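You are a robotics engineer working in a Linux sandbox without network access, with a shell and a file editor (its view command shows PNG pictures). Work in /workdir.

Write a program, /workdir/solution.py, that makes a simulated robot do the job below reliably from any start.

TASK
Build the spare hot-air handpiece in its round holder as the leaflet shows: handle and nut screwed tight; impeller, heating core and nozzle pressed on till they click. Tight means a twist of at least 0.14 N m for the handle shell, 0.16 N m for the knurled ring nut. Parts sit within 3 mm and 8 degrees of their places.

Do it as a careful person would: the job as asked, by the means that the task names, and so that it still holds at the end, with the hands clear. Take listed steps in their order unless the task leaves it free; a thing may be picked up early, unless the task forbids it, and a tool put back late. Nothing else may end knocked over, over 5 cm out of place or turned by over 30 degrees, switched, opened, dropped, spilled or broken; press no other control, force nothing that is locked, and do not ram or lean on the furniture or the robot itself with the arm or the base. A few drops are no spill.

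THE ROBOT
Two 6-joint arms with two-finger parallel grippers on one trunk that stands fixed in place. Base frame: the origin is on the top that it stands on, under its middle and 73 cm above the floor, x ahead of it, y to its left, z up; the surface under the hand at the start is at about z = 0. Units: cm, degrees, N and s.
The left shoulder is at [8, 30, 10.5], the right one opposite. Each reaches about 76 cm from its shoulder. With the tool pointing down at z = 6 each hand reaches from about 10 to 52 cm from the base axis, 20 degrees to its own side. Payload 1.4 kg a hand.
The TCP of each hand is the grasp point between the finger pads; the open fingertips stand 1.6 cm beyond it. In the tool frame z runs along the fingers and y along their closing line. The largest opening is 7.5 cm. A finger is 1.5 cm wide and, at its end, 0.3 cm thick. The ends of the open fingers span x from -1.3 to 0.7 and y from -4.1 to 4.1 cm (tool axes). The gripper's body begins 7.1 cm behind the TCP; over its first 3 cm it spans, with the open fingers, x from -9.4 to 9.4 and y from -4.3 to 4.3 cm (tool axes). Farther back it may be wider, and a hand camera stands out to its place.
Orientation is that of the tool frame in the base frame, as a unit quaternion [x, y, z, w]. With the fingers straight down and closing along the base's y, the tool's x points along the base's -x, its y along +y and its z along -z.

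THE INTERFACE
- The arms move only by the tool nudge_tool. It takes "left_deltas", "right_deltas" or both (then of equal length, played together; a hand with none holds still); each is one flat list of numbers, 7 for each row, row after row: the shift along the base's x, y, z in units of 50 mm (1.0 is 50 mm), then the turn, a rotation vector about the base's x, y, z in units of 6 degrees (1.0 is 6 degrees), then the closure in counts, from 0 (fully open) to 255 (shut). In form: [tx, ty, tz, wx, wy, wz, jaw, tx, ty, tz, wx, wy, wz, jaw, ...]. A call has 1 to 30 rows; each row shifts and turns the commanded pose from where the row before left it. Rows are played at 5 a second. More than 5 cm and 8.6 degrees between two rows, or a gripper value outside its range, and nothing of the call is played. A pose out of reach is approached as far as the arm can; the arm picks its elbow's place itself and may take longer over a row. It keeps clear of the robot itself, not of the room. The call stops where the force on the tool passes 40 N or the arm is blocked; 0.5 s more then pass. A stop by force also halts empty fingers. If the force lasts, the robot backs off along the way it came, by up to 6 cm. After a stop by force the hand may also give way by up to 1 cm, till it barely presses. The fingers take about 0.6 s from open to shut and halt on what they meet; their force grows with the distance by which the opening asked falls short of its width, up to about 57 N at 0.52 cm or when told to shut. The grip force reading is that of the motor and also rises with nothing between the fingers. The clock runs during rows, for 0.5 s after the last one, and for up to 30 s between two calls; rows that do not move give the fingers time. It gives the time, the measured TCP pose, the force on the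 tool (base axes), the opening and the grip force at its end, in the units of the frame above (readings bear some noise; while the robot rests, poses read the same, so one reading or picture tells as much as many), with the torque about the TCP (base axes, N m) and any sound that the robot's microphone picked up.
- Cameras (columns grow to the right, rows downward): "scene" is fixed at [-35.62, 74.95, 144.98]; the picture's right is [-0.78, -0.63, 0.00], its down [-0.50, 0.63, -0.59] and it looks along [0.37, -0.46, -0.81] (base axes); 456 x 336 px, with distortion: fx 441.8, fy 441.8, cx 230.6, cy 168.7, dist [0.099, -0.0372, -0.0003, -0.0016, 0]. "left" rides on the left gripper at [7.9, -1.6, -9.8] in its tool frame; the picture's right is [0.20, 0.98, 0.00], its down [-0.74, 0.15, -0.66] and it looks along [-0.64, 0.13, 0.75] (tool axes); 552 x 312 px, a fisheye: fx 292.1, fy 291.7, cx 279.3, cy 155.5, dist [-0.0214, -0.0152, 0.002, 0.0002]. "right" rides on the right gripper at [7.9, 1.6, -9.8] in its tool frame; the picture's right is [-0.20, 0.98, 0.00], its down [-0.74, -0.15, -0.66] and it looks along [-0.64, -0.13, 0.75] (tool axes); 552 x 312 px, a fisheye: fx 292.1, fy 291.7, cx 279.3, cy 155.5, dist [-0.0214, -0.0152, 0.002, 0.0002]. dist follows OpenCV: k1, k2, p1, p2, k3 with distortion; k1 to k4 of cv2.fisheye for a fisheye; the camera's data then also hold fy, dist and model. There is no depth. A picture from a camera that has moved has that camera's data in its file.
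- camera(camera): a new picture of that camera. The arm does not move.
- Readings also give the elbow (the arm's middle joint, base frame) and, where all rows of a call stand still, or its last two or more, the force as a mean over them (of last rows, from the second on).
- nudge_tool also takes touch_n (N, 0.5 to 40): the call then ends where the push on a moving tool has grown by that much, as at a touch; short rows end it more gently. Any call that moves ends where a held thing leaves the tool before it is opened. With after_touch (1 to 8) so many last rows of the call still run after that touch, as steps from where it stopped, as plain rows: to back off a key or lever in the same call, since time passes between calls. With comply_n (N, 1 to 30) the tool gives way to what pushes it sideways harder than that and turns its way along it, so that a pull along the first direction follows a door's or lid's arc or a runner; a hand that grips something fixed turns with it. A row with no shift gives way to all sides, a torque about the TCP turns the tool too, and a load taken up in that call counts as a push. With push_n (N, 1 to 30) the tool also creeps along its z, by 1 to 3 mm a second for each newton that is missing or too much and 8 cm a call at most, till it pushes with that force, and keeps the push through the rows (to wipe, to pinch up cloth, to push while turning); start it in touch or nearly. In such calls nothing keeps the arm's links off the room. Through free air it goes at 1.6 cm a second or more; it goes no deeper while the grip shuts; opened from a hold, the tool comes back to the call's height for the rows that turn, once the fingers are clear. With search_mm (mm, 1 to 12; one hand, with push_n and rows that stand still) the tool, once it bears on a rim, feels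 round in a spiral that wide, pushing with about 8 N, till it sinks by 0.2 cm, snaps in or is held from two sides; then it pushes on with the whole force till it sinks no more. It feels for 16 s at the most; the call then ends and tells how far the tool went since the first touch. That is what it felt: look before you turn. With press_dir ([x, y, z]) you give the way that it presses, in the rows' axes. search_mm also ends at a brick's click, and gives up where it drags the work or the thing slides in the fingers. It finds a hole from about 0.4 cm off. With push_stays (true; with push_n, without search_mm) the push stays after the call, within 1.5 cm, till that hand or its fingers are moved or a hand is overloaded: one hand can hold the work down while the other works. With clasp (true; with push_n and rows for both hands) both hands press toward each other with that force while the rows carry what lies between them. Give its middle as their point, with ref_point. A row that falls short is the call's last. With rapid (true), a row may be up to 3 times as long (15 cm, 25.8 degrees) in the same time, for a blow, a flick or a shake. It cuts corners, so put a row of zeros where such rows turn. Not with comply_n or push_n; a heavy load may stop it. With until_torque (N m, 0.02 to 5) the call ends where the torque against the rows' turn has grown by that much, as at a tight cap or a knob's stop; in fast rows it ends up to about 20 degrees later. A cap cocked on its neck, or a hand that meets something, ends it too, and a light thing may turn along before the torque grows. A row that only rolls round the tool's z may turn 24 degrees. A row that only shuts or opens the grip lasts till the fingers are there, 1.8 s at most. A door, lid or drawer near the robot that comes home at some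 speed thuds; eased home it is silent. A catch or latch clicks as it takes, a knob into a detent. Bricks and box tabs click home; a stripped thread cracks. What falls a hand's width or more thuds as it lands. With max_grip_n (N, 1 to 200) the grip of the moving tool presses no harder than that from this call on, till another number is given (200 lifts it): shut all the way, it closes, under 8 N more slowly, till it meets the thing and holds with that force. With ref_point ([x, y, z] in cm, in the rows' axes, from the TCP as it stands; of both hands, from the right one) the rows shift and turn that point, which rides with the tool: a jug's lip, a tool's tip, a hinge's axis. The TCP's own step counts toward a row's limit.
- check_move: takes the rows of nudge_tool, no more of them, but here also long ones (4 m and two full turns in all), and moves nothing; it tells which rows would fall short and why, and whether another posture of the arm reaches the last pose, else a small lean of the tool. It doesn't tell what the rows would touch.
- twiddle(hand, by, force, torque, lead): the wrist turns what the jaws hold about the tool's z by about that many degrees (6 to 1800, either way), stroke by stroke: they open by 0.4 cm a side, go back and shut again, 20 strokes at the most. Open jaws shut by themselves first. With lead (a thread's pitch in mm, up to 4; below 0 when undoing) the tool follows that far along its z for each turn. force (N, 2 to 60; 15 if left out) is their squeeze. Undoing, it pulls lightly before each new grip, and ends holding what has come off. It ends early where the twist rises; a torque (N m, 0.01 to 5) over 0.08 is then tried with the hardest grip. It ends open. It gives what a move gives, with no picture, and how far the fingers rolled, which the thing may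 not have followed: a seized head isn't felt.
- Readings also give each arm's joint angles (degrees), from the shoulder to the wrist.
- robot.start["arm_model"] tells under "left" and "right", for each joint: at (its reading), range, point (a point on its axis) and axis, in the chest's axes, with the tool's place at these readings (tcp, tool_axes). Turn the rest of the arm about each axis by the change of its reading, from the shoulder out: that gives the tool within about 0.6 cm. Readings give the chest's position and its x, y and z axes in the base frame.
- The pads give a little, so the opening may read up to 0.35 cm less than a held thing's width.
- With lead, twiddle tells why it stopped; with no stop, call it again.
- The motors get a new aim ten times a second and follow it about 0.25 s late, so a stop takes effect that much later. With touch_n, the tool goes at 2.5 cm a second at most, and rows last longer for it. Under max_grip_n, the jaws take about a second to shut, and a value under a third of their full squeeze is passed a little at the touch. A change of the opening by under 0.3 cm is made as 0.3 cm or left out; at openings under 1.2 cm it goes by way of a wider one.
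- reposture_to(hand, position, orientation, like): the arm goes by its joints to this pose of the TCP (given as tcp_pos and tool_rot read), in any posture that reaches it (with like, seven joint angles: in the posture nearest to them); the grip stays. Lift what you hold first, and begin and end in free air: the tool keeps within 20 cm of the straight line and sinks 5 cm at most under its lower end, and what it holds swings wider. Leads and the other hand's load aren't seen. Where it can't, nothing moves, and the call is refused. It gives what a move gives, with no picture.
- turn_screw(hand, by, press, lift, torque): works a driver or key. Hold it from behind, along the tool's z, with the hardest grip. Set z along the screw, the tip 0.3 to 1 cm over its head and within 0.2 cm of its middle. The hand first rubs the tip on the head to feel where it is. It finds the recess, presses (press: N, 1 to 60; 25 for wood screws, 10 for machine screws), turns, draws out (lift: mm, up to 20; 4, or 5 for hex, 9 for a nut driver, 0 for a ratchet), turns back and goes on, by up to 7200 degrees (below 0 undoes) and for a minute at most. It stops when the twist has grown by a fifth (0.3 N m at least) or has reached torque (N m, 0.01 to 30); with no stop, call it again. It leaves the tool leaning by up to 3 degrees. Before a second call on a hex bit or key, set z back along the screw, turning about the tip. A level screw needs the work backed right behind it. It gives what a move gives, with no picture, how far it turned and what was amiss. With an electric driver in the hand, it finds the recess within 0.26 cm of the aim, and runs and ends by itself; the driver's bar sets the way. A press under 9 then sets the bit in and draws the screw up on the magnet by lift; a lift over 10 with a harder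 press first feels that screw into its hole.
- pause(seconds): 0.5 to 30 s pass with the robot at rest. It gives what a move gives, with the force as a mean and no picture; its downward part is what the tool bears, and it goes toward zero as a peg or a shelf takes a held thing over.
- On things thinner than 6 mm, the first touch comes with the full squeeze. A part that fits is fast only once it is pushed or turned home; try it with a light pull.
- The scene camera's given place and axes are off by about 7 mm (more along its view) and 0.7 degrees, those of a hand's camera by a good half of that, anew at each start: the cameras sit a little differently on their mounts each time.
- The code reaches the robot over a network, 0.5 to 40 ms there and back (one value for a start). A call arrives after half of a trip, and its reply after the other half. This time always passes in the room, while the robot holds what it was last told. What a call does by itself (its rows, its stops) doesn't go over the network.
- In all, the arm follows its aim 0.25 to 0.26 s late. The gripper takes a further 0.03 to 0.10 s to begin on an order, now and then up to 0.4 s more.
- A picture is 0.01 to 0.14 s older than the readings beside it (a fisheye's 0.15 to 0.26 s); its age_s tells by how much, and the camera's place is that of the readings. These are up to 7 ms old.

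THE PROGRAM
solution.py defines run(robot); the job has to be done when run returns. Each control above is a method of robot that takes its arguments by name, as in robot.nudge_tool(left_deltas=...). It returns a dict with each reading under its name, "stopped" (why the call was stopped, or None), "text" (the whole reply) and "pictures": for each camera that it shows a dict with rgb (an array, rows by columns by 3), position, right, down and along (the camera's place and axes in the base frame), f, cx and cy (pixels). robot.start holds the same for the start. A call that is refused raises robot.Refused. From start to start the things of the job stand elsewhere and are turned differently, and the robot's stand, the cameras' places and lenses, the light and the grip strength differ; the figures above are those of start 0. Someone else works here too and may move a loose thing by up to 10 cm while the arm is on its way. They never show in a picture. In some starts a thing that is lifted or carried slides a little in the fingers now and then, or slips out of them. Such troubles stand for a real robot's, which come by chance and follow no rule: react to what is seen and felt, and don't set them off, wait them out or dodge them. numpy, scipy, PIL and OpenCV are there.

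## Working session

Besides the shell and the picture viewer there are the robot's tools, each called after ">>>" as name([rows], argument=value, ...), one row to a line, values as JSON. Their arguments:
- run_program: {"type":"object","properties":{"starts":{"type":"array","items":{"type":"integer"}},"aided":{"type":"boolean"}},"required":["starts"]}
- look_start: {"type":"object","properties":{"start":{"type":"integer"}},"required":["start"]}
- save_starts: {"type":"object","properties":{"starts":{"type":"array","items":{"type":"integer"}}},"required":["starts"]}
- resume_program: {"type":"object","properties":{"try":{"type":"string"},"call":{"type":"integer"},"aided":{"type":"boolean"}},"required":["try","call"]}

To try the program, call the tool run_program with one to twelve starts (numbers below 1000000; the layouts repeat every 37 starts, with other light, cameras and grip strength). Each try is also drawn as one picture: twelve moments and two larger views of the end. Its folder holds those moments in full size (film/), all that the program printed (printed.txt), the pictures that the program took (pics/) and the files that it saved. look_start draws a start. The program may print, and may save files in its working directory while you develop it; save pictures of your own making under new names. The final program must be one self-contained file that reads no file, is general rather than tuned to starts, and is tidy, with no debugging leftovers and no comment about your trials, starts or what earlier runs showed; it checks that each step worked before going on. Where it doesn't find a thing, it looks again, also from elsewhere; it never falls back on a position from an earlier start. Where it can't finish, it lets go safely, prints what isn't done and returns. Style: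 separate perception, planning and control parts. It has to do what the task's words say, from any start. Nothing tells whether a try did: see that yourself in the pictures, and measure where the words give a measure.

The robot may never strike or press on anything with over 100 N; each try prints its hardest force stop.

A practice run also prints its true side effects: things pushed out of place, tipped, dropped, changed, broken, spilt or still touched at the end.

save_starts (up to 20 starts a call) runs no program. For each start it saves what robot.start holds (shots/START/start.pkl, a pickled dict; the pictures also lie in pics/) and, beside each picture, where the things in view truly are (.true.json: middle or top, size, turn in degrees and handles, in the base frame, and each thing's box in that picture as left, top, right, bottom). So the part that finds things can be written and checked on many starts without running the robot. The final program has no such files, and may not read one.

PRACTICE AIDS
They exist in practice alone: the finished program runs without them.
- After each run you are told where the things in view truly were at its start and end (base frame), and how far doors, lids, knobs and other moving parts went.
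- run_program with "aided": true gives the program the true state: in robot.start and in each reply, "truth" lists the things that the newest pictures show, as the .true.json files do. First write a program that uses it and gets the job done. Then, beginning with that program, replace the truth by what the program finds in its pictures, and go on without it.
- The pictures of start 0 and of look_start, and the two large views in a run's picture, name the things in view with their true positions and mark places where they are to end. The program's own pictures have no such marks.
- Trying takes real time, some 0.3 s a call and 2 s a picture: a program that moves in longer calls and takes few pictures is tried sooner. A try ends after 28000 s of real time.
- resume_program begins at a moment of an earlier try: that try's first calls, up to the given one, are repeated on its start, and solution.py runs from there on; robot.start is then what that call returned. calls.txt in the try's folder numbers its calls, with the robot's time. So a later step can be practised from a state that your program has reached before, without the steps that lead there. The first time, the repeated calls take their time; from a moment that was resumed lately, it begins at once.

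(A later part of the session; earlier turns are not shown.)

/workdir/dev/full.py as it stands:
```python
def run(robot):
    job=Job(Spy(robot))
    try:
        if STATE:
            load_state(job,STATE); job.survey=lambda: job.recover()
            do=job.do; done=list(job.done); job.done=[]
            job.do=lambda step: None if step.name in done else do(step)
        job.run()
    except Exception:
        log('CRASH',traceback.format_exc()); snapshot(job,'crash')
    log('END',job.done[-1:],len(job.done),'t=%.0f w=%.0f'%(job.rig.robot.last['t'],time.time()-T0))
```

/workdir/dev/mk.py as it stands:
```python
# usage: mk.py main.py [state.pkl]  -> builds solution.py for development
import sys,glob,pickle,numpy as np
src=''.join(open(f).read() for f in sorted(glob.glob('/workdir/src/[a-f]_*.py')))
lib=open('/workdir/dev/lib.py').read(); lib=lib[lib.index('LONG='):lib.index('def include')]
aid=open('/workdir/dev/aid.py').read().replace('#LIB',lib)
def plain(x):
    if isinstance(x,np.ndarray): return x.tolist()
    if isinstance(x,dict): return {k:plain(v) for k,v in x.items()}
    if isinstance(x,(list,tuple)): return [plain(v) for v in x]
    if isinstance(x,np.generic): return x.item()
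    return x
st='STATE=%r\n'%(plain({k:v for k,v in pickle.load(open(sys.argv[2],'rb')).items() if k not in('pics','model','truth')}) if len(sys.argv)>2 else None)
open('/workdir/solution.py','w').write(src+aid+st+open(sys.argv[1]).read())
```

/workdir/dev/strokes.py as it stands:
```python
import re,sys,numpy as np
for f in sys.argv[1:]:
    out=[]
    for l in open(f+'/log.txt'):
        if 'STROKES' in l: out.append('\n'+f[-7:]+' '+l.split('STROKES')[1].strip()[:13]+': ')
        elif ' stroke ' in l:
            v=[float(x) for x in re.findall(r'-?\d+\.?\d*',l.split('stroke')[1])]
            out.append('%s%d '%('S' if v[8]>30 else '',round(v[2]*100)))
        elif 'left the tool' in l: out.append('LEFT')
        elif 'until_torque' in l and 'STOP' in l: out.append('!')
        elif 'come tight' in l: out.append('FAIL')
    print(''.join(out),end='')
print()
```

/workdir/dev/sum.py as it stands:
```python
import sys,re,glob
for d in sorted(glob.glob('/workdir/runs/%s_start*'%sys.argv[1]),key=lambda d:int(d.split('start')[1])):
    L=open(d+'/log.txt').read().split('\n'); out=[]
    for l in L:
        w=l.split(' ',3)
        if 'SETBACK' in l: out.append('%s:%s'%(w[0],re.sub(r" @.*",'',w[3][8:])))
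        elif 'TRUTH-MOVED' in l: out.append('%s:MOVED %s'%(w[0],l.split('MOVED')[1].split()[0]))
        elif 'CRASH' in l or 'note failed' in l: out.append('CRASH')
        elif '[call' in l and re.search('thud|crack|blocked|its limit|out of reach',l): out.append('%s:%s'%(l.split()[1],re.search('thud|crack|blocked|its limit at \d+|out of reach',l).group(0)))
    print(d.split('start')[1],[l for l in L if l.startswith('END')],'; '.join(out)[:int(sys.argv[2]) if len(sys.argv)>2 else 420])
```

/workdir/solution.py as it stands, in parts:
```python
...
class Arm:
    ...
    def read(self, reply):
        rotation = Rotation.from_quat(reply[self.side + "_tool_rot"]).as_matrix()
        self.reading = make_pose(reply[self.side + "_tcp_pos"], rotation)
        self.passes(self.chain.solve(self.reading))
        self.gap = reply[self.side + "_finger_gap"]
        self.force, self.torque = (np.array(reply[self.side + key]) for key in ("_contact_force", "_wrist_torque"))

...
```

```bash
cd /workdir && show(){ awk -v a=$2 -v b=$3 '{n=$1; if($1=="[call") n=$2; if(n+0>=a && n+0<=b) print}' runs/035_start$1/log.txt | cut -c1-200; echo ---; }; show 4 680 705; show 7 390 410; show 13 74 135 | grep -v "slid\|down"
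```

```text
683 t=872 w=708    down 16.13 [-1.29 -0.54] 1.93 [-0.8 -0.7  3.2]
688 t=876 w=712 HEIGHT barrel z 16.20 tilt 0.3/0 err [-7.  -0.7  2. ] | rel [-0.1 -0.1] sup [ 0.72 -1.    0.73 -1.  ] play [0.  0.3] exp 16.05 worth 0.73
688 t=876 w=712 done barrel
688 t=876 w=713 PLAN insulator cost 6.6 left early 0.0 skew 0 from [12.  4.  0.] tool [ 0.13 -0.48 -0.87] -> [ 0.48  0.13 -0.87] to [32. 34. 16.]
690 t=882 TRUTH-MOVED insulator [12.5, 4.2, 0.4] -> [18.1, 2.7, 0.4] tilt 0 0 last seen call 689
691 t=886 TRUTH-MOVED insulator [18.1, 2.7, 0.4] -> [20.9, 1.9, 0.4] tilt 0 0 last seen call 690
692 t=887 w=716 take insulator z 0.01 tilt 0.0/0 err [-92.3  22.8   0.1] moved [ 0.1  0.5 -0.   0.  -0.  -0. ] worth 0.03
692 t=887 w=716 SETBACK a part is not where it was @ ['put_on', 'take']
698 t=899 w=723 found insulator z -0.00 tilt 0.0/0 err [-6.5 -0.4 -0. ] [20.25  1.86  0.4 ]
698 t=899 w=723 PLAN insulator cost 6.9 left early 0.0 skew 0 from [20.  2.  0.] tool [ 0.25 -0.43 -0.87] -> [ 0.48  0.13 -0.87] to [32. 34. 16.]
701 t=904 w=725 take insulator z -0.00 tilt 0.0/0 err [-5.6  0.1 -0. ] moved [ 0.9  0.5  0.  -0.  -0.  -0. ] worth 0.31
---
394 t=580 w=533 HEIGHT sleeve z 8.50 tilt 0.7/0 err [-11.1   4.6   1. ] | rel [-0.3  0. ] sup [0.67 0.52 0.78 0.5 ] play [0.2 0.2] exp 8.42 worth 0.72
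394 t=580 w=533 done sleeve
394 t=580 w=533 PLAN trim cost 3.4 left early 0.0 skew 0 from [32. 36.  1.] tool [ 0.33  0.09 -0.94] -> [ 0.33 -0.08 -0.94] to [32. 24. 13.]
397 t=587 TRUTH-MOVED trim [33.8, 35.1, 0.6] -> [40.9, 35.9, 0.6] tilt 0 0 last seen call 396
398 t=588 w=536 take trim z 0.01 tilt 0.1/0 err [-84.2  -3.9   0.1] moved [ 0.1  0.1  0.  -0.   0.  -0. ] worth -0.41
398 t=588 w=536 SETBACK a part is not where it was @ ['put_on', 'take']
404 t=597 w=543 found trim z -0.00 tilt 0.0/0 err [-12.5   5.7  -0. ] [39.65 36.47  0.6 ]
404 t=597 w=543 PLAN trim cost 3.4 left early 0.0 skew 0 from [40. 36.  1.] tool [ 0.33  0.09 -0.94] -> [ 0.33 -0.08 -0.94] to [32. 24. 13.]
407 t=602 w=545 take trim z -0.00 tilt 0.1/0 err [-13.8   6.5  -0. ] moved [-1.3  0.8 -0.   0.  -0.  -0. ] worth 0.54
---
74 t=90 w=303 survey holder [33.37  4.39 -0.01] missing [] furniture 8
74 t=90 w=309 PLAN drum cost 2.8 left early 0.6 skew 0 from [41. 27.  2.] tool [-0. -0. -1.] -> [ 0. -0. -1.] to [33.  4.  1.]
76 t=126 TRUTH-MOVED drum [41.8, 25.6, 2.0] -> [38.5, 29.4, 2.0] tilt 0 0 last seen call 75
77 t=128 TRUTH-MOVED drum [38.5, 29.4, 2.0] -> [35.2, 33.1, 2.0] tilt 0 0 last seen call 76
78 t=129 w=317 take drum z 0.01 tilt 0.1/0 err [ 68.  -69.5   0.1] yaw 1 moved [ 0.7  0.2  0.  -0.   0.   0.3] worth -0.41
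78 t=129 w=317 SETBACK a part is not where it was @ ['put_on', 'take']
84 t=138 w=322 found drum z 0.01 tilt 0.0/0 err [-0.2  5.9  0.1] yaw 1 [34.29 34.16  2.01]
84 t=138 w=323 PLAN drum cost 2.8 left early 0.6 skew 0 from [34. 34.  2.] tool [-0. -0. -1.] -> [ 0. -0. -1.] to [33.  4.  1.]
87 t=144 w=325 take drum z 0.01 tilt 0.1/0 err [0.3 5.7 0.1] yaw 1 moved [ 0.5 -0.2  0.  -0.   0.1  0.5] worth 0.52
92 t=150 w=328 gripped 5.29 5.28 [ 0.4  0.4 -0.  -0.1 -0.3  0.2]
97 t=162 w=335 measure drum z 4.49 tilt 1.6/1 err [4.3 4.8 0.9] yaw 2 | rel [-3.2 -0.9] sup [0.4  0.74 0.5  0.45] play [0.1 0.3]
103 t=165 w=340 measure drum z 3.04 tilt 1.5/2 err [ 4.5  4.3 -0.6] yaw 1 | rel [0.6 1.1] sup [0.34 0.72 0.4  0.44] play [0.2 0.4]
107 t=168 TRUTH-MOVED handle [26.5, 2.6, 2.7] -> [24.5, 3.8, 2.7] tilt 93 93 last seen call 106
108 t=170 TRUTH-MOVED handle [24.5, 3.8, 2.7] -> [19.3, 8.4, 2.4] tilt 93 98 last seen call 107
108 t=170 TRUTH-MOVED nozzle [12.3, 4.2, 1.1] -> [9.9, 4.4, 1.1] tilt 115 115 last seen call 107
109 t=171 TRUTH-MOVED nozzle [9.9, 4.4, 1.1] -> [9.2, 3.9, 1.1] tilt 115 115 last seen call 108
114 t=175 w=346 HEIGHT drum z 0.82 tilt 0.8/0 err [4.1 4.2 0.2] yaw 1 | rel [-0.4  0.1] sup [0.39 0.57 0.52 0.54] play [0.3 0.2] exp 0.80 worth 0.40
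114 t=175 w=346 done drum
114 t=175 w=348 PLAN motor cost 4.4 left early 0.3 skew 0 from [16. 19.  3.] tool [ 0.17 -0.04 -0.98] -> [ 0.13 -0.12 -0.98] to [33.  4.  1.]
118 t=187 w=351 take motor z 0.02 tilt 0.1/0 err [2.8 2.  0.2] moved [ 1.3 -0.1  0.  -0.   0.  -0. ] worth 0.50
118 t=187 w=351 gone handle z 2.90 tilt 92.3/98 err [ 78.7 -58.    2.3] [27.07  2.8   2.63]
118 t=187 w=351 gone nozzle z 1.94 tilt 114.9/115 err [34.8  4.8  0.6] [12.68  4.38  1.16]
118 t=187 w=351 SETBACK a part is not where it was @ ['put_on', 'take']
124 t=200 w=359 found handle z 3.33 tilt 98.1/98 err [1.7 1.1 0. ] [19.37  8.71  2.4 ]
130 t=211 w=366 found nozzle z 1.96 tilt 116.1/115 err [2.4 1.4 0.4] [9.44 4.04 1.14]
130 t=211 w=367 PLAN motor cost 4.4 left early 0.3 skew 0 from [16. 19.  3.] tool [ 0.17 -0.04 -0.98] -> [ 0.13 -0.12 -0.98] to [33.  4.  1.]
133 t=215 w=369 take motor z 0.02 tilt 0.1/0 err [2.2 2.5 0.2] moved [ 0.8  0.4 -0.  -0.  -0.  -0. ] worth 0.42
---
```

```bash
cd /workdir && python dev/mk.py dev/full.py && python -c "import ast;ast.parse(open('solution.py').read())"
```

```text
(no output)
```

>>> run_program(starts=[16,0,10,14,15,17,18,19,46,43,53,44], aided=true)

```text
start 16: the program ran to its end; ended at 1399 s after 1038 calls; force stops 0; side effects: none; picture: runs/036_start16/film.png
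truly, at the start (base frame, cm): blower drum middle [20.8, -29.9, 2.0], turned -111.0 degrees; blower motor middle [32.5, -25.4, 2.6], turned -114.0 degrees; yellow damper ring middle [18.1, -7.4, 1.4], turned -28.0 degrees; blue grip sleeve middle [38.2, 15.6, 2.5], turned 71.0 degrees; red trim ring middle [36.1, 3.0, 0.6], turned 170.0 degrees; mica sleeve middle [25.3, -19.3, 2.5], turned -107.0 degrees; steel barrel middle [39.5, -29.4, 3.7], turned 148.0 degrees; orange insulating ring middle [37.8, -4.3, 0.4], turned -138.0 degrees; perforated heat guard middle [37.7, -15.8, 1.6], turned 82.0 degrees; white impeller middle [14.0, 20.1, 0.7], turned -85.0 degrees; handle shell middle [11.6, 5.7, 2.3], turned -62.0 degrees; ceramic heating core middle [24.8, 6.8, 0.9], turned -22.0 degrees; knurled ring nut middle [25.9, -3.5, 1.4], turned 34.0 degrees; brass nozzle middle [19.0, -13.8, 1.1], turned 16.0 degrees; leaflet middle [53.9, -16.2, 13.3], turned -91.0 degrees; scrap tray middle [21.5, -51.5, 0.9], turned -90.0 degrees
truly, at the end (base frame, cm): blower drum middle [27.0, -11.0, 2.8], turned -92.0 degrees; blue grip sleeve middle [28.1, -11.0, 10.9], turned 36.0 degrees; red trim ring middle [28.1, -11.0, 14.0], turned 156.0 degrees; steel barrel middle [28.1, -11.0, 19.7], turned -168.0 degrees; perforated heat guard middle [28.1, -11.0, 19.3], turned 106.0 degrees; handle shell middle [28.1, -11.0, 10.4], turned -62.0 degrees; knurled ring nut middle [28.1, -11.0, 16.3], turned 40.0 degrees; brass nozzle middle [28.1, -11.0, 24.1], turned 19.0 degrees; scrap tray middle [21.5, -51.5, 0.9], turned -90.0 degrees; leaflet middle [44.4, -62.0, 13.3], turned -90.0 degrees; new blue charging board middle [18.0, -62.5, 1.8], turned -90.0 degrees; white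 rest block middle [18.0, -62.5, 0.7], turned -90.0 degrees; leaflet middle [53.9, -16.2, 13.3], turned -91.0 degrees; orange back cover middle [14.5, -72.5, 3.4], turned -90.0 degrees
Trying again, as the drum slipped out of the right hand.
Trying again, as the motor slipped out of the right hand.
Trying again, as a part is not where it was.

start 0: the program ran to its end; ended at 1296 s after 1021 calls; force stops 0; side effects: none; picture: runs/036_start0/film.png
truly, at the start (base frame, cm): blower drum middle [13.0, 15.9, 2.0], turned 21.0 degrees; blower motor middle [29.8, 1.2, 2.6], turned -61.0 degrees; yellow damper ring middle [24.5, 24.3, 1.4], turned -28.0 degrees; blue grip sleeve middle [21.4, 15.4, 2.5], turned -143.0 degrees; red trim ring middle [36.3, 26.1, 0.6], turned -143.0 degrees; mica sleeve middle [19.6, -37.4, 2.5], turned -176.0 degrees; steel barrel middle [20.9, -7.7, 3.7], turned 54.0 degrees; orange insulating ring middle [25.5, -13.9, 0.4], turned -173.0 degrees; perforated heat guard middle [44.6, -15.0, 1.6], turned -43.0 degrees; white impeller middle [40.2, 18.6, 0.7], turned 34.0 degrees; handle shell middle [40.7, -2.6, 2.3], turned -96.0 degrees; ceramic heating core middle [20.0, -1.5, 0.9], turned 19.0 degrees; knurled ring nut middle [36.8, -19.7, 1.4], turned -105.0 degrees; brass nozzle middle [16.8, -18.9, 1.1], turned 75.0 degrees; scrap tray middle [26.5, -46.5, 0.9], turned -90.0 degrees; leaflet middle [49.4, -57.0, 13.3], turned -90.0 degrees
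truly, at the end (base frame, cm): blower drum middle [32.0, -6.0, 2.8], turned -92.0 degrees; blue grip sleeve middle [33.1, -6.1, 10.9], turned -173.0 degrees; red trim ring middle [33.0, -6.0, 14.0], turned 173.0 degrees; steel barrel middle [33.1, -6.0, 19.7], turned 67.0 degrees; perforated heat guard middle [33.1, -6.0, 19.3], turned -14.0 degrees; handle shell middle [33.1, -6.0, 10.4], turned 119.0 degrees; knurled ring nut middle [33.1, -6.0, 16.3], turned -69.0 degrees; brass nozzle middle [33.1, -6.1, 24.1], turned 1.0 degrees; scrap tray middle [26.5, -46.5, 0.9], turned -90.0 degrees; new blue charging board middle [23.0, -57.5, 1.8], turned -90.0 degrees; white rest block middle [23.0, -57.5, 0.7], turned -90.0 degrees; leaflet middle [49.4, -57.0, 13.3], turned -90.0 degrees; orange back cover middle [19.5, -67.5, 3.4], turned -90.0 degrees

start 10: the program ran to its end; ended at 1365 s after 1038 calls; force stops 0; side effects: none; picture: runs/036_start10/film.png
truly, at the start (base frame, cm): blower drum middle [8.7, -14.2, 2.0], turned -152.0 degrees; blower motor middle [17.4, -0.9, 2.6], turned 134.0 degrees; yellow damper ring middle [19.4, 17.4, 1.4], turned 126.0 degrees; blue grip sleeve middle [34.8, 12.4, 2.5], turned 82.0 degrees; red trim ring middle [20.9, -9.5, 0.6], turned -16.0 degrees; mica sleeve middle [30.2, -12.9, 2.5], turned -18.0 degrees; steel barrel middle [43.6, -15.1, 3.7], turned 24.0 degrees; orange insulating ring middle [33.8, -24.1, 0.4], turned 101.0 degrees; perforated heat guard middle [28.3, -25.4, 1.6], turned -92.0 degrees; white impeller middle [32.6, 27.0, 0.7], turned 20.0 degrees; handle shell middle [49.4, 26.6, 2.3], turned 125.0 degrees; ceramic heating core middle [40.2, -2.8, 0.9], turned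 -118.0 degrees; knurled ring nut middle [43.0, -26.0, 1.4], turned -173.0 degrees; brass nozzle middle [35.5, -30.1, 1.1], turned 61.0 degrees; scrap tray middle [26.5, -46.5, 0.9], turned -90.0 degrees; leaflet middle [49.4, -57.0, 13.3], turned -90.0 degrees
truly, at the end (base frame, cm): blower drum middle [32.0, -6.0, 2.8], turned -92.0 degrees; blue grip sleeve middle [33.0, -6.0, 10.9], turned 67.0 degrees; red trim ring middle [33.0, -6.0, 14.0], turned -31.0 degrees; steel barrel middle [33.0, -6.0, 19.7], turned 53.0 degrees; perforated heat guard middle [33.0, -6.1, 19.3], turned -92.0 degrees; handle shell middle [33.0, -6.1, 10.4], turned 29.0 degrees; knurled ring nut middle [33.0, -6.1, 16.3], turned -153.0 degrees; brass nozzle middle [33.0, -6.0, 24.1], turned 35.0 degrees; scrap tray middle [26.5, -46.5, 0.9], turned -90.0 degrees; new blue charging board middle [23.0, -57.5, 1.8], turned -90.0 degrees; white rest block middle [23.0, -57.5, 0.7], turned -90.0 degrees; leaflet middle [49.4, -57.0, 13.3], turned -90.0 degrees; orange back cover middle [19.5, -67.5, 3.4], turned -90.0 degrees; ribbed zoom ring middle [23.5, 74.0, 1.0], turned -90.0 degrees

start 14: the program ran to its end; ended at 1360 s after 1064 calls; force stops 0; side effects: none; picture: runs/036_start14/film.png
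truly, at the start (base frame, cm): blower drum middle [14.4, 11.7, 2.0], turned 44.0 degrees; blower motor middle [23.3, 15.9, 2.6], turned 25.0 degrees; yellow damper ring middle [24.2, 9.9, 1.4], turned -24.0 degrees; blue grip sleeve middle [25.1, -3.2, 2.5], turned -24.0 degrees; red trim ring middle [15.9, -0.5, 0.6], turned 154.0 degrees; mica sleeve middle [43.0, -15.1, 2.5], turned 62.0 degrees; steel barrel middle [35.0, -37.4, 3.7], turned 69.0 degrees; orange insulating ring middle [42.5, -8.7, 0.4], turned 0.0 degrees; perforated heat guard middle [5.0, -15.5, 1.6], turned -34.0 degrees; white impeller middle [44.7, 16.7, 0.7], turned -3.0 degrees; handle shell middle [32.1, 22.8, 2.3], turned -30.0 degrees; ceramic heating core middle [40.9, 5.0, 0.9], turned 39.0 degrees; knurled ring nut middle [17.2, -24.9, 1.4], turned -169.0 degrees; brass nozzle middle [28.4, -16.4, 1.1], turned -169.0 degrees; scrap tray middle [26.5, -46.5, 0.9], turned -90.0 degrees; leaflet middle [59.6, -9.7, 13.3], turned -91.0 degrees
truly, at the end (base frame, cm): blower drum middle [32.0, -6.0, 2.8], turned -92.0 degrees; blue grip sleeve middle [33.0, -6.1, 10.9], turned -24.0 degrees; red trim ring middle [33.0, -6.1, 14.0], turned 125.0 degrees; steel barrel middle [33.0, -6.0, 19.7], turned 133.0 degrees; perforated heat guard middle [32.9, -6.0, 19.3], turned 42.0 degrees; handle shell middle [33.0, -6.1, 10.4], turned -61.0 degrees; knurled ring nut middle [33.0, -6.1, 16.3], turned -94.0 degrees; brass nozzle middle [33.0, -6.0, 24.1], turned 134.0 degrees; scrap tray middle [26.5, -46.5, 0.9], turned -90.0 degrees; new blue charging board middle [23.0, -57.5, 1.8], turned -90.0 degrees; white rest block middle [23.0, -57.5, 0.7], turned -90.0 degrees; leaflet middle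 [49.4, -57.0, 13.3], turned -90.0 degrees; orange back cover middle [19.5, -67.5, 3.4], turned -90.0 degrees; leaflet middle [59.6, -9.7, 13.3], turned -91.0 degrees

start 15: the program ran to its end; ended at 1575 s after 1126 calls; force stops 0; side effects: none; picture: runs/036_start15/film.png
truly, at the start (base frame, cm): blower drum middle [22.4, 19.6, 2.0], turned -23.0 degrees; blower motor middle [29.4, 37.1, 2.6], turned 0.0 degrees; yellow damper ring middle [16.4, 30.3, 1.4], turned -105.0 degrees; blue grip sleeve middle [11.0, 46.8, 2.5], turned -36.0 degrees; red trim ring middle [40.0, 51.2, 0.6], turned 34.0 degrees; mica sleeve middle [11.4, 2.8, 2.5], turned 65.0 degrees; steel barrel middle [23.0, -11.2, 3.7], turned 135.0 degrees; orange insulating ring middle [33.6, -16.3, 0.4], turned 58.0 degrees; perforated heat guard middle [9.3, 10.5, 1.6], turned -46.0 degrees; white impeller middle [36.1, 38.8, 0.7], turned 176.0 degrees; handle shell middle [32.1, 23.2, 2.3], turned -25.0 degrees; ceramic heating core middle [41.8, 12.2, 0.9], turned 134.0 degrees; knurled ring nut middle [37.5, 0.9, 1.4], turned -113.0 degrees; brass nozzle middle [30.1, 6.7, 1.1], turned 120.0 degrees; leaflet middle [49.4, -37.0, 13.3], turned -90.0 degrees; scrap tray middle [26.5, -26.5, 0.9], turned -90.0 degrees
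truly, at the end (base frame, cm): blower drum middle [32.0, 14.0, 2.8], turned -92.0 degrees; blue grip sleeve middle [33.1, 14.0, 10.9], turned -156.0 degrees; red trim ring middle [33.0, 13.9, 14.0], turned -26.0 degrees; steel barrel middle [33.1, 14.0, 19.7], turned 179.0 degrees; perforated heat guard middle [33.1, 14.0, 19.3], turned -15.0 degrees; handle shell middle [33.0, 13.9, 10.4], turned -31.0 degrees; knurled ring nut middle [33.0, 13.9, 16.3], turned -120.0 degrees; brass nozzle middle [33.1, 14.0, 24.1], turned -113.0 degrees; new blue charging board middle [23.0, -37.5, 1.8], turned -90.0 degrees; white rest block middle [23.0, -37.5, 0.7], turned -90.0 degrees; orange back cover middle [19.5, -47.5, 3.4], turned -90.0 degrees; scrap tray middle [26.5, -26.5, 0.9], turned -90.0 degrees; leaflet middle [49.4, -37.0, 13.3], turned -90.0 degrees; green round cell middle [24.2, -69.6, 3.7], turned -90.0 degrees; green round cell middle [19.8, -69.6, 3.7], turned -90.0 degrees; yellow cell spacer middle [6.5, -68.0, 1.1], turned -90.0 degrees
Trying again, as a part is not where it was.
Trying again, as a part is not where it was.
Trying again, as a part is not where it was.
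Trying again, as the nozzle is not on the stack.

start 17: the program ran to its end; ended at 1268 s after 992 calls; force stops 0; side effects: none; picture: runs/036_start17/film.png
truly, at the start (base frame, cm): blower drum middle [22.4, 7.7, 2.0], turned 118.0 degrees; blower motor middle [32.3, 22.7, 2.6], turned -95.0 degrees; yellow damper ring middle [10.4, 10.2, 1.4], turned 156.0 degrees; blue grip sleeve middle [41.7, 23.1, 2.5], turned 138.0 degrees; red trim ring middle [26.4, 20.4, 0.6], turned -106.0 degrees; mica sleeve middle [41.4, -18.7, 2.5], turned -91.0 degrees; steel barrel middle [21.5, -21.0, 3.7], turned 137.0 degrees; orange insulating ring middle [20.5, -5.4, 0.4], turned 168.0 degrees; perforated heat guard middle [29.4, -6.8, 1.6], turned -104.0 degrees; white impeller middle [29.3, 31.3, 0.7], turned 152.0 degrees; handle shell middle [38.1, 12.0, 2.3], turned -28.0 degrees; ceramic heating core middle [42.7, -0.9, 0.9], turned 24.0 degrees; knurled ring nut middle [28.6, -14.0, 1.4], turned 38.0 degrees; brass nozzle middle [37.0, -10.0, 1.1], turned 164.0 degrees; scrap tray middle [26.5, -36.5, 0.9], turned -90.0 degrees; leaflet middle [49.5, -47.0, 13.3], turned -90.0 degrees
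truly, at the end (base frame, cm): blower drum middle [32.0, 4.0, 2.8], turned -92.0 degrees; blue grip sleeve middle [33.0, 3.9, 10.9], turned 106.0 degrees; red trim ring middle [33.0, 3.9, 14.0], turned -122.0 degrees; steel barrel middle [33.1, 3.9, 19.7], turned 169.0 degrees; perforated heat guard middle [33.1, 3.9, 19.3], turned -91.0 degrees; handle shell middle [33.0, 3.9, 10.4], turned 12.0 degrees; knurled ring nut middle [33.0, 3.9, 16.3], turned 57.0 degrees; brass nozzle middle [33.1, 3.9, 24.1], turned 2.0 degrees; scrap tray middle [26.5, -36.5, 0.9], turned -90.0 degrees; new blue charging board middle [23.0, -47.5, 1.8], turned -90.0 degrees; white rest block middle [23.0, -47.5, 0.7], turned -90.0 degrees; orange back cover middle [19.5, -57.5, 3.4], turned -90.0 degrees; leaflet middle [49.5, -47.0, 13.3], turned -90.0 degrees

start 18: the program ran to its end; ended at 1442 s after 1068 calls; force stops 0; side effects: none; picture: runs/036_start18/film.png
truly, at the start (base frame, cm): blower drum middle [35.9, 27.9, 2.0], turned 86.0 degrees; blower motor middle [13.3, 0.7, 2.6], turned 58.0 degrees; yellow damper ring middle [23.6, 2.0, 1.4], turned -65.0 degrees; blue grip sleeve middle [25.3, 22.5, 2.5], turned 71.0 degrees; red trim ring middle [36.8, 3.9, 0.6], turned -136.0 degrees; mica sleeve middle [35.6, 10.7, 2.5], turned -11.0 degrees; steel barrel middle [24.2, -6.3, 3.7], turned 138.0 degrees; orange insulating ring middle [15.9, -10.2, 0.4], turned 98.0 degrees; perforated heat guard middle [42.6, -9.7, 1.6], turned 6.0 degrees; white impeller middle [34.7, -15.2, 0.7], turned 147.0 degrees; handle shell middle [49.1, 23.6, 2.3], turned -120.0 degrees; ceramic heating core middle [22.2, -13.4, 0.9], turned -105.0 degrees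; knurled ring nut middle [34.9, -25.8, 1.4], turned 72.0 degrees; brass nozzle middle [15.1, -32.9, 1.1], turned 88.0 degrees; scrap tray middle [26.5, -46.5, 0.9], turned -90.0 degrees; leaflet middle [59.0, -9.8, 13.3], turned -83.0 degrees
truly, at the end (base frame, cm): blower drum middle [32.0, -6.0, 2.8], turned -92.0 degrees; blue grip sleeve middle [33.1, -6.0, 10.9], turned 57.0 degrees; red trim ring middle [33.0, -6.1, 14.0], turned -150.0 degrees; steel barrel middle [33.1, -6.0, 19.7], turned 143.0 degrees; perforated heat guard middle [33.1, -6.0, 19.3], turned 10.0 degrees; handle shell middle [33.1, -6.0, 10.4], turned -77.0 degrees; knurled ring nut middle [33.1, -6.0, 16.3], turned 106.0 degrees; brass nozzle middle [33.1, -6.0, 24.1], turned -24.0 degrees; scrap tray middle [26.5, -46.5, 0.9], turned -90.0 degrees; new blue charging board middle [23.0, -57.5, 1.8], turned -90.0 degrees; white rest block middle [23.0, -57.5, 0.7], turned -90.0 degrees; leaflet middle [49.4, -57.0, 13.3], turned -90.0 degrees; orange back cover middle [19.5, -67.5, 3.4], turned -90.0 degrees; leaflet middle [59.0, -9.8, 13.3], turned -83.0 degrees
Trying again, as the motor had stuck.
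Trying again, as a part is not where it was.
Trying again, as a part is not where it was.
Trying again, as the nozzle has shifted.

start 19: the program ran to its end; ended at 1297 s after 973 calls; force stops 0; side effects: none; picture: runs/036_start19/film.png
truly, at the start (base frame, cm): blower drum middle [17.1, 8.9, 2.0], turned -168.0 degrees; blower motor middle [19.2, -6.2, 2.6], turned 26.0 degrees; yellow damper ring middle [17.2, 35.8, 1.4], turned -102.0 degrees; blue grip sleeve middle [24.5, 37.8, 2.5], turned -127.0 degrees; red trim ring middle [44.3, 2.1, 0.6], turned -27.0 degrees; mica sleeve middle [11.8, -12.4, 2.5], turned 38.0 degrees; steel barrel middle [36.8, -10.9, 3.7], turned 58.0 degrees; orange insulating ring middle [39.8, 9.9, 0.4], turned -64.0 degrees; perforated heat guard middle [10.2, -4.0, 1.6], turned -161.0 degrees; white impeller middle [38.2, 38.1, 0.7], turned -86.0 degrees; handle shell middle [39.2, 20.4, 2.3], turned -27.0 degrees; ceramic heating core middle [36.4, 0.3, 0.9], turned 132.0 degrees; knurled ring nut middle [28.8, 5.0, 1.4], turned -149.0 degrees; brass nozzle middle [26.5, -6.5, 1.1], turned 114.0 degrees; leaflet middle [49.4, -37.0, 13.3], turned -90.0 degrees; scrap tray middle [26.5, -26.5, 0.9], turned -90.0 degrees
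truly, at the end (base frame, cm): blower drum middle [32.0, 14.0, 2.8], turned -92.0 degrees; blue grip sleeve middle [33.0, 13.9, 10.9], turned 159.0 degrees; red trim ring middle [33.0, 13.9, 14.0], turned -40.0 degrees; steel barrel middle [33.0, 13.9, 19.7], turned 88.0 degrees; perforated heat guard middle [33.1, 13.9, 19.3], turned -56.0 degrees; handle shell middle [33.0, 13.9, 10.4], turned -79.0 degrees; knurled ring nut middle [33.0, 13.9, 16.3], turned -126.0 degrees; brass nozzle middle [33.0, 13.9, 24.1], turned -122.0 degrees; new blue charging board middle [23.0, -37.5, 1.8], turned -90.0 degrees; white rest block middle [23.0, -37.5, 0.7], turned -90.0 degrees; orange back cover middle [19.5, -47.5, 3.4], turned -90.0 degrees; scrap tray middle [26.5, -26.5, 0.9], turned -90.0 degrees; leaflet middle [49.4, -37.0, 13.3], turned -90.0 degrees; green round cell middle [24.2, -69.6, 3.7], turned -90.0 degrees; green round cell middle [19.8, -69.6, 3.7], turned -90.0 degrees; leaflet middle [61.3, 21.6, 13.3], turned -85.0 degrees

start 46: the program ran to its end; ended at 1434 s after 1070 calls; force stops 0; side effects: none; picture: runs/036_start46/film.png
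truly, at the start (base frame, cm): blower drum middle [11.6, -13.9, 2.0], turned 134.0 degrees; blower motor middle [46.0, 12.8, 2.6], turned -8.0 degrees; yellow damper ring middle [31.3, 38.4, 1.4], turned 100.0 degrees; blue grip sleeve middle [26.5, 26.2, 2.5], turned -150.0 degrees; red trim ring middle [42.9, 20.7, 0.6], turned -6.0 degrees; mica sleeve middle [10.9, 11.3, 2.5], turned -43.0 degrees; steel barrel middle [33.9, -15.0, 3.7], turned 131.0 degrees; orange insulating ring middle [31.3, 17.8, 0.4], turned 0.0 degrees; perforated heat guard middle [28.0, -26.7, 1.6], turned -171.0 degrees; white impeller middle [16.5, 9.2, 0.7], turned 52.0 degrees; handle shell middle [25.4, 0.5, 2.3], turned -82.0 degrees; ceramic heating core middle [36.7, -6.5, 0.9], turned 154.0 degrees; knurled ring nut middle [42.2, 0.9, 1.4], turned -94.0 degrees; brass nozzle middle [40.1, 10.0, 1.1], turned -18.0 degrees; scrap tray middle [26.5, -36.5, 0.9], turned -90.0 degrees; leaflet middle [49.4, -47.0, 13.3], turned -90.0 degrees
truly, at the end (base frame, cm): blower drum middle [32.0, 4.0, 2.8], turned -92.0 degrees; blue grip sleeve middle [33.1, 4.0, 10.9], turned -178.0 degrees; red trim ring middle [33.0, 4.0, 14.0], turned -35.0 degrees; steel barrel middle [33.1, 4.0, 19.7], turned 142.0 degrees; perforated heat guard middle [33.1, 3.9, 19.3], turned -139.0 degrees; handle shell middle [33.0, 4.0, 10.4], turned -31.0 degrees; knurled ring nut middle [33.0, 4.0, 16.3], turned -102.0 degrees; brass nozzle middle [33.1, 4.0, 24.1], turned -15.0 degrees; scrap tray middle [26.5, -36.5, 0.9], turned -90.0 degrees; new blue charging board middle [23.0, -47.5, 1.8], turned -90.0 degrees; white rest block middle [23.0, -47.5, 0.7], turned -90.0 degrees; orange back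 cover middle [19.5, -57.5, 3.4], turned -90.0 degrees; leaflet middle [49.4, -47.0, 13.3], turned -90.0 degrees; leaflet middle [60.1, 9.7, 13.3], turned -88.0 degrees
Trying again, as a pose is out of the left arm's reach.

start 43: the program ran to its end; ended at 1290 s after 984 calls; force stops 0; side effects: none; picture: runs/036_start43/film.png
truly, at the start (base frame, cm): blower drum middle [28.5, 23.6, 2.0], turned -171.0 degrees; blower motor middle [41.8, 24.2, 2.6], turned 117.0 degrees; yellow damper ring middle [8.6, 12.7, 1.4], turned -179.0 degrees; blue grip sleeve middle [19.6, 7.8, 2.5], turned 173.0 degrees; red trim ring middle [29.2, -14.5, 0.6], turned -4.0 degrees; mica sleeve middle [39.8, -6.8, 2.5], turned -132.0 degrees; steel barrel middle [20.1, -14.9, 3.7], turned -73.0 degrees; orange insulating ring middle [37.3, 17.1, 0.4], turned -175.0 degrees; perforated heat guard middle [27.1, -2.5, 1.6], turned 161.0 degrees; white impeller middle [20.4, -5.9, 0.7], turned -104.0 degrees; handle shell middle [35.4, 39.7, 2.3], turned 113.0 degrees; ceramic heating core middle [25.8, 15.6, 0.9], turned 153.0 degrees; knurled ring nut middle [41.0, 5.2, 1.4], turned 135.0 degrees; brass nozzle middle [33.5, -2.4, 1.4], turned 110.0 degrees; scrap tray middle [26.5, -36.5, 0.9], turned -90.0 degrees; leaflet middle [49.4, -47.0, 13.3], turned -90.0 degrees
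truly, at the end (base frame, cm): blower drum middle [32.0, 4.0, 2.8], turned -92.0 degrees; blue grip sleeve middle [33.0, 3.9, 10.9], turned 173.0 degrees; red trim ring middle [33.0, 3.9, 14.0], turned 10.0 degrees; steel barrel middle [33.0, 3.9, 19.7], turned -46.0 degrees; perforated heat guard middle [33.0, 4.0, 19.3], turned 161.0 degrees; handle shell middle [33.0, 3.9, 10.4], turned -78.0 degrees; knurled ring nut middle [33.0, 3.9, 16.3], turned 171.0 degrees; brass nozzle middle [33.0, 3.9, 24.1], turned 15.0 degrees; scrap tray middle [26.5, -36.5, 0.9], turned -90.0 degrees; new blue charging board middle [23.0, -47.5, 1.8], turned -90.0 degrees; white rest block middle [23.0, -47.5, 0.7], turned -90.0 degrees; orange back cover middle [19.5, -57.5, 3.4], turned -90.0 degrees; leaflet middle [49.4, -47.0, 13.3], turned -90.0 degrees; leaflet middle [57.5, 11.8, 13.3], turned -95.0 degrees

start 53: the program ran to its end; ended at 1365 s after 1012 calls; force stops 0; side effects: none; picture: runs/036_start53/film.png
truly, at the start (base frame, cm): blower drum middle [20.8, -29.9, 2.0], turned -111.0 degrees; blower motor middle [32.5, -25.4, 2.6], turned -114.0 degrees; yellow damper ring middle [18.1, -7.4, 1.4], turned -28.0 degrees; blue grip sleeve middle [38.2, 15.6, 2.5], turned 71.0 degrees; red trim ring middle [36.1, 3.0, 0.6], turned 170.0 degrees; mica sleeve middle [25.3, -19.3, 2.5], turned -107.0 degrees; steel barrel middle [39.5, -29.4, 3.7], turned 148.0 degrees; orange insulating ring middle [37.8, -4.3, 0.4], turned -138.0 degrees; perforated heat guard middle [37.7, -15.8, 1.6], turned 82.0 degrees; white impeller middle [14.0, 20.1, 0.7], turned -85.0 degrees; handle shell middle [11.6, 5.7, 2.3], turned -62.0 degrees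; ceramic heating core middle [24.8, 6.8, 0.9], turned -22.0 degrees; knurled ring nut middle [25.9, -3.5, 1.4], turned 34.0 degrees; brass nozzle middle [19.0, -13.8, 1.1], turned 16.0 degrees; leaflet middle [53.9, -16.2, 13.3], turned -91.0 degrees; scrap tray middle [21.5, -51.5, 0.9], turned -90.0 degrees
truly, at the end (base frame, cm): blower drum middle [26.9, -11.0, 2.8], turned -91.0 degrees; blue grip sleeve middle [28.0, -11.1, 10.9], turned 42.0 degrees; red trim ring middle [27.9, -11.1, 14.0], turned 168.0 degrees; steel barrel middle [27.9, -11.1, 19.7], turned -168.0 degrees; perforated heat guard middle [27.9, -11.1, 19.3], turned 82.0 degrees; handle shell middle [28.0, -11.1, 10.4], turned -61.0 degrees; knurled ring nut middle [27.9, -11.1, 16.3], turned 40.0 degrees; brass nozzle middle [27.9, -11.1, 24.1], turned 32.0 degrees; scrap tray middle [21.5, -51.5, 0.9], turned -90.0 degrees; leaflet middle [44.4, -62.0, 13.3], turned -90.0 degrees; new blue charging board middle [18.0, -62.5, 1.8], turned -90.0 degrees; white rest block middle [18.0, -62.5, 0.7], turned -90.0 degrees; leaflet middle [53.9, -16.2, 13.3], turned -91.0 degrees; orange back cover middle [14.5, -72.5, 3.4], turned -90.0 degrees
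Trying again, as a part is not where it was.

start 44: the program ran to its end; ended at 1378 s after 1004 calls; force stops 0; side effects: none; picture: runs/036_start44/film.png
truly, at the start (base frame, cm): blower drum middle [56.3, 55.0, 2.0], turned -126.0 degrees; blower motor middle [15.2, 49.5, 2.6], turned -162.0 degrees; yellow damper ring middle [18.6, 63.3, 1.4], turned 72.0 degrees; blue grip sleeve middle [26.4, 39.4, 2.5], turned -43.0 degrees; red trim ring middle [33.8, 35.1, 0.6], turned -84.0 degrees; mica sleeve middle [13.4, 28.0, 2.5], turned -1.0 degrees; steel barrel middle [6.3, 9.0, 3.7], turned 102.0 degrees; orange insulating ring middle [38.6, -1.8, 0.4], turned -70.0 degrees; perforated heat guard middle [29.7, 2.0, 1.6], turned 37.0 degrees; white impeller middle [35.1, 58.6, 0.7], turned -118.0 degrees; handle shell middle [29.5, 49.9, 2.3], turned -142.0 degrees; ceramic heating core middle [10.6, 0.8, 0.9], turned -140.0 degrees; knurled ring nut middle [26.2, 14.8, 1.4], turned 179.0 degrees; brass nozzle middle [22.6, 29.6, 1.1], turned 22.0 degrees; leaflet middle [49.4, -27.0, 13.3], turned -90.0 degrees; new blue charging board middle [23.0, -27.5, 1.8], turned -90.0 degrees
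truly, at the end (base frame, cm): blower drum middle [31.9, 24.0, 2.8], turned -92.0 degrees; blue grip sleeve middle [33.0, 23.9, 10.9], turned -102.0 degrees; red trim ring middle [33.0, 23.9, 14.0], turned -112.0 degrees; steel barrel middle [33.0, 24.0, 19.7], turned -154.0 degrees; perforated heat guard middle [33.0, 23.9, 19.3], turned 80.0 degrees; handle shell middle [33.0, 23.9, 10.4], turned 42.0 degrees; knurled ring nut middle [33.0, 23.9, 16.3], turned -173.0 degrees; brass nozzle middle [33.0, 24.0, 24.1], turned -162.0 degrees; orange back cover middle [19.5, -37.5, 3.4], turned -90.0 degrees; new blue charging board middle [23.0, -27.5, 1.8], turned -90.0 degrees; white rest block middle [23.0, -27.5, 0.7], turned -90.0 degrees; leaflet middle [49.4, -27.0, 13.3], turned -90.0 degrees; green round cell middle [24.2, -59.6, 3.7], turned -90.0 degrees; green round cell middle [19.8, -59.6, 3.7], turned -90.0 degrees; scrap tray middle [26.5, -16.5, 0.9], turned -90.0 degrees; wooden cell block middle [22.0, -64.0, 0.8], turned -90.0 degrees
Trying again, as the right hand's fingers met something.
```

```bash
cd /workdir; sed -i "s/'thud|crack|blocked|its limit|out of reach'/'thud|crack|blocked|leant|its limit|out of reach'/; s/'thud|crack|blocked|its limit at \\\\d+|out of reach'/r'thud|crack|blocked|leant|its limit at \\\\d+|out of reach'/" dev/sum.py; python dev/sum.py 036 | cut -c1-420; python dev/rel.py 036; python dev/strokes.py runs/036_start* | cut -c1-200 | head -30; grep -h "MET" runs/036*/log.txt
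```

```text
0 ["END ['nozzle'] 14 t=1296 w=1037"] 967:MOVED nozzle
10 ["END ['nozzle'] 14 t=1365 w=1058"] 
14 ["END ['nozzle'] 14 t=1360 w=1056"] 980:MOVED nozzle; 1008:MOVED nozzle
15 ["END ['nozzle'] 14 t=1575 w=1123"] 647:a part is not where it was; 658:a part is not where it was; 669:a part is not where it was; 1036:the nozzle is not on the stack; 1083:MOVED nozzle
16 ["END ['nozzle'] 14 t=1399 w=1083"] 92:the drum slipped out of the right hand; 154:the motor slipped out of the right hand; 309:MOVED nozzle; 443:out of reach; 444:out of reach; 445:out of reach; 904:MOVED guard; 906:a part is not where it was; 977:MOVED nozzle
17 ["END ['nozzle'] 14 t=1268 w=1031"] 934:MOVED nozzle
18 ["END ['nozzle'] 14 t=1442 w=1097"] 216:the motor had stuck; 725:a part is not where it was; 963:a part is not where it was; 983:MOVED nozzle; 1005:MOVED nozzle; 1010:the nozzle has shifted
19 ["END ['nozzle'] 14 t=1298 w=1014"] 921:MOVED nozzle
43 ["END ['nozzle'] 14 t=1290 w=1024"] 928:MOVED nozzle
44 ["END ['nozzle'] 14 t=1378 w=1048"] 779:the right hand's fingers met something
46 ["END ['nozzle'] 14 t=1434 w=1094"] 171:a pose is out of the left arm's reach; 178:MOVED motor; 1021:MOVED nozzle
53 ["END ['nozzle'] 14 t=1365 w=1106"] 384:out of reach; 385:out of reach; 386:out of reach; 387:out of reach; 450:MOVED trim; 452:a part is not where it was; 929:MOVED nozzle
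0 gauge [-2.4  1.5] | 
10 gauge [ 3.9 -0.7] | 
14 gauge [-0.1  4. ] | 139:motor n4 [-0.4 -0.3  3.2]
15 gauge [-2.8  5.9] | 
16 gauge [-10.   -4.6] | 755:nut n2 [ 2.  -0.8  1.4]
17 gauge [ 0.9 -7. ] | 
18 gauge [-3.8 -3.5] | 137:motor n3 [14.3  2.7 -2.6] ; 536:trim n2 [ 1.5 -2.4  0.6]
19 gauge [-4.6  4.6] | 
43 gauge [ 6.4 -0.2] | 314:handle n2 [ 1.  2. -2.] blind
44 gauge [-11.    3.7] | 
46 gauge [-4.9  6.2] | 141:motor n5 [-1.9  1.9  0.2]
53 gauge [-8.5 -5.6] | 
seen 148 xy [ 0.8  1.5 14.6] z [0.6 1.2 2.7] n 2.074324324324324
blind 21 xy [0.9 1.7 2.2] z [1.1 1.5 2.8] n 2.0476190476190474
Counter({'barrel': 8, 'handle': 8, 'core': 5})

_start0 3.04 right 9 : 0 4 2 3 2 1 3 !-1 !S1 
_start0 3.67 left 8 [: 7 5 1 10 9 0 5 2 4 4 !-2 !S4 
start10 3.04 right 9 : 4 7 2 0 6 6 5 !1 !S3 
start10 3.67 left 8 [: 6 8 5 4 3 6 8 5 6 -2 !-6 !S-3 
start14 3.04 right 9 : 8 6 6 5 4 5 1 !-4 !S1 
start14 3.67 left 8 [: 5 2 8 2 3 6 3 7 7 1 !-2 !S-2 
start15 2.94 left 9 [: 2 2 5 4 2 5 5 !-2 !S1 
start15 3.84 right 8 : 6 -1 3 5 6 4 6 7 11 5 !-1 !S-3 LEFTLEFT
start16 2.95 right 9 : 2 5 3 6 1 5 5 !0 !S8 
start16 3.70 left 8 [: 4 5 6 3 8 7 6 5 4 7 !-4 !S3 
start17 3.03 left 9 [: 0 1 3 4 5 2 -1 !-4 !S0 
start17 3.68 right 8 : 5 7 7 8 8 3 8 3 5 5 !-2 !S-6 
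start18 3.04 right 9 : 2 6 3 0 3 6 3 !0 !S10 
start18 3.67 left 8 [: 4 4 2 8 4 4 10 3 7 4 !-6 !S2 
start19 2.91 left 9 [: 8 3 4 2 3 7 6 !-1 !S1 
start19 3.83 right 8 : 5 4 4 10 4 8 3 2 3 6 !0 !S1 
start43 3.04 left 9 [: 6 3 3 0 3 3 6 !-6 !S6 
start43 3.68 right 8 : 7 3 1 8 3 3 5 2 9 2 !0 !S0 
start44 2.91 left 9 [: 4 5 5 3 2 2 3 !-2 !S8 
start44 4.26 right 7 : 
start44 4.31 left 7 [: 5 4 8 6 9 1 7 5 4 4 7 !-5 !S4 
start46 2.96 left 9 [: 2 5 2 7 7 6 3 !-3 !S0 
start46 3.64 left 9 [: 3 5 4 6 4 8 6 5 !-3 !S-5 
start53 2.95 right 9 : 2 4 5 6 4 5 8 !1 !S2 
start53 3.70 left 8 [: 5 7 6 8 7 4 6 6 10 8 !1 !S-1 
779 t=1054 w=808 MET [ 0.4 -1.2  4.3  0.5 -0.3 -0.2] 0.52 -0.58 [1.7 2.  0. ]
```

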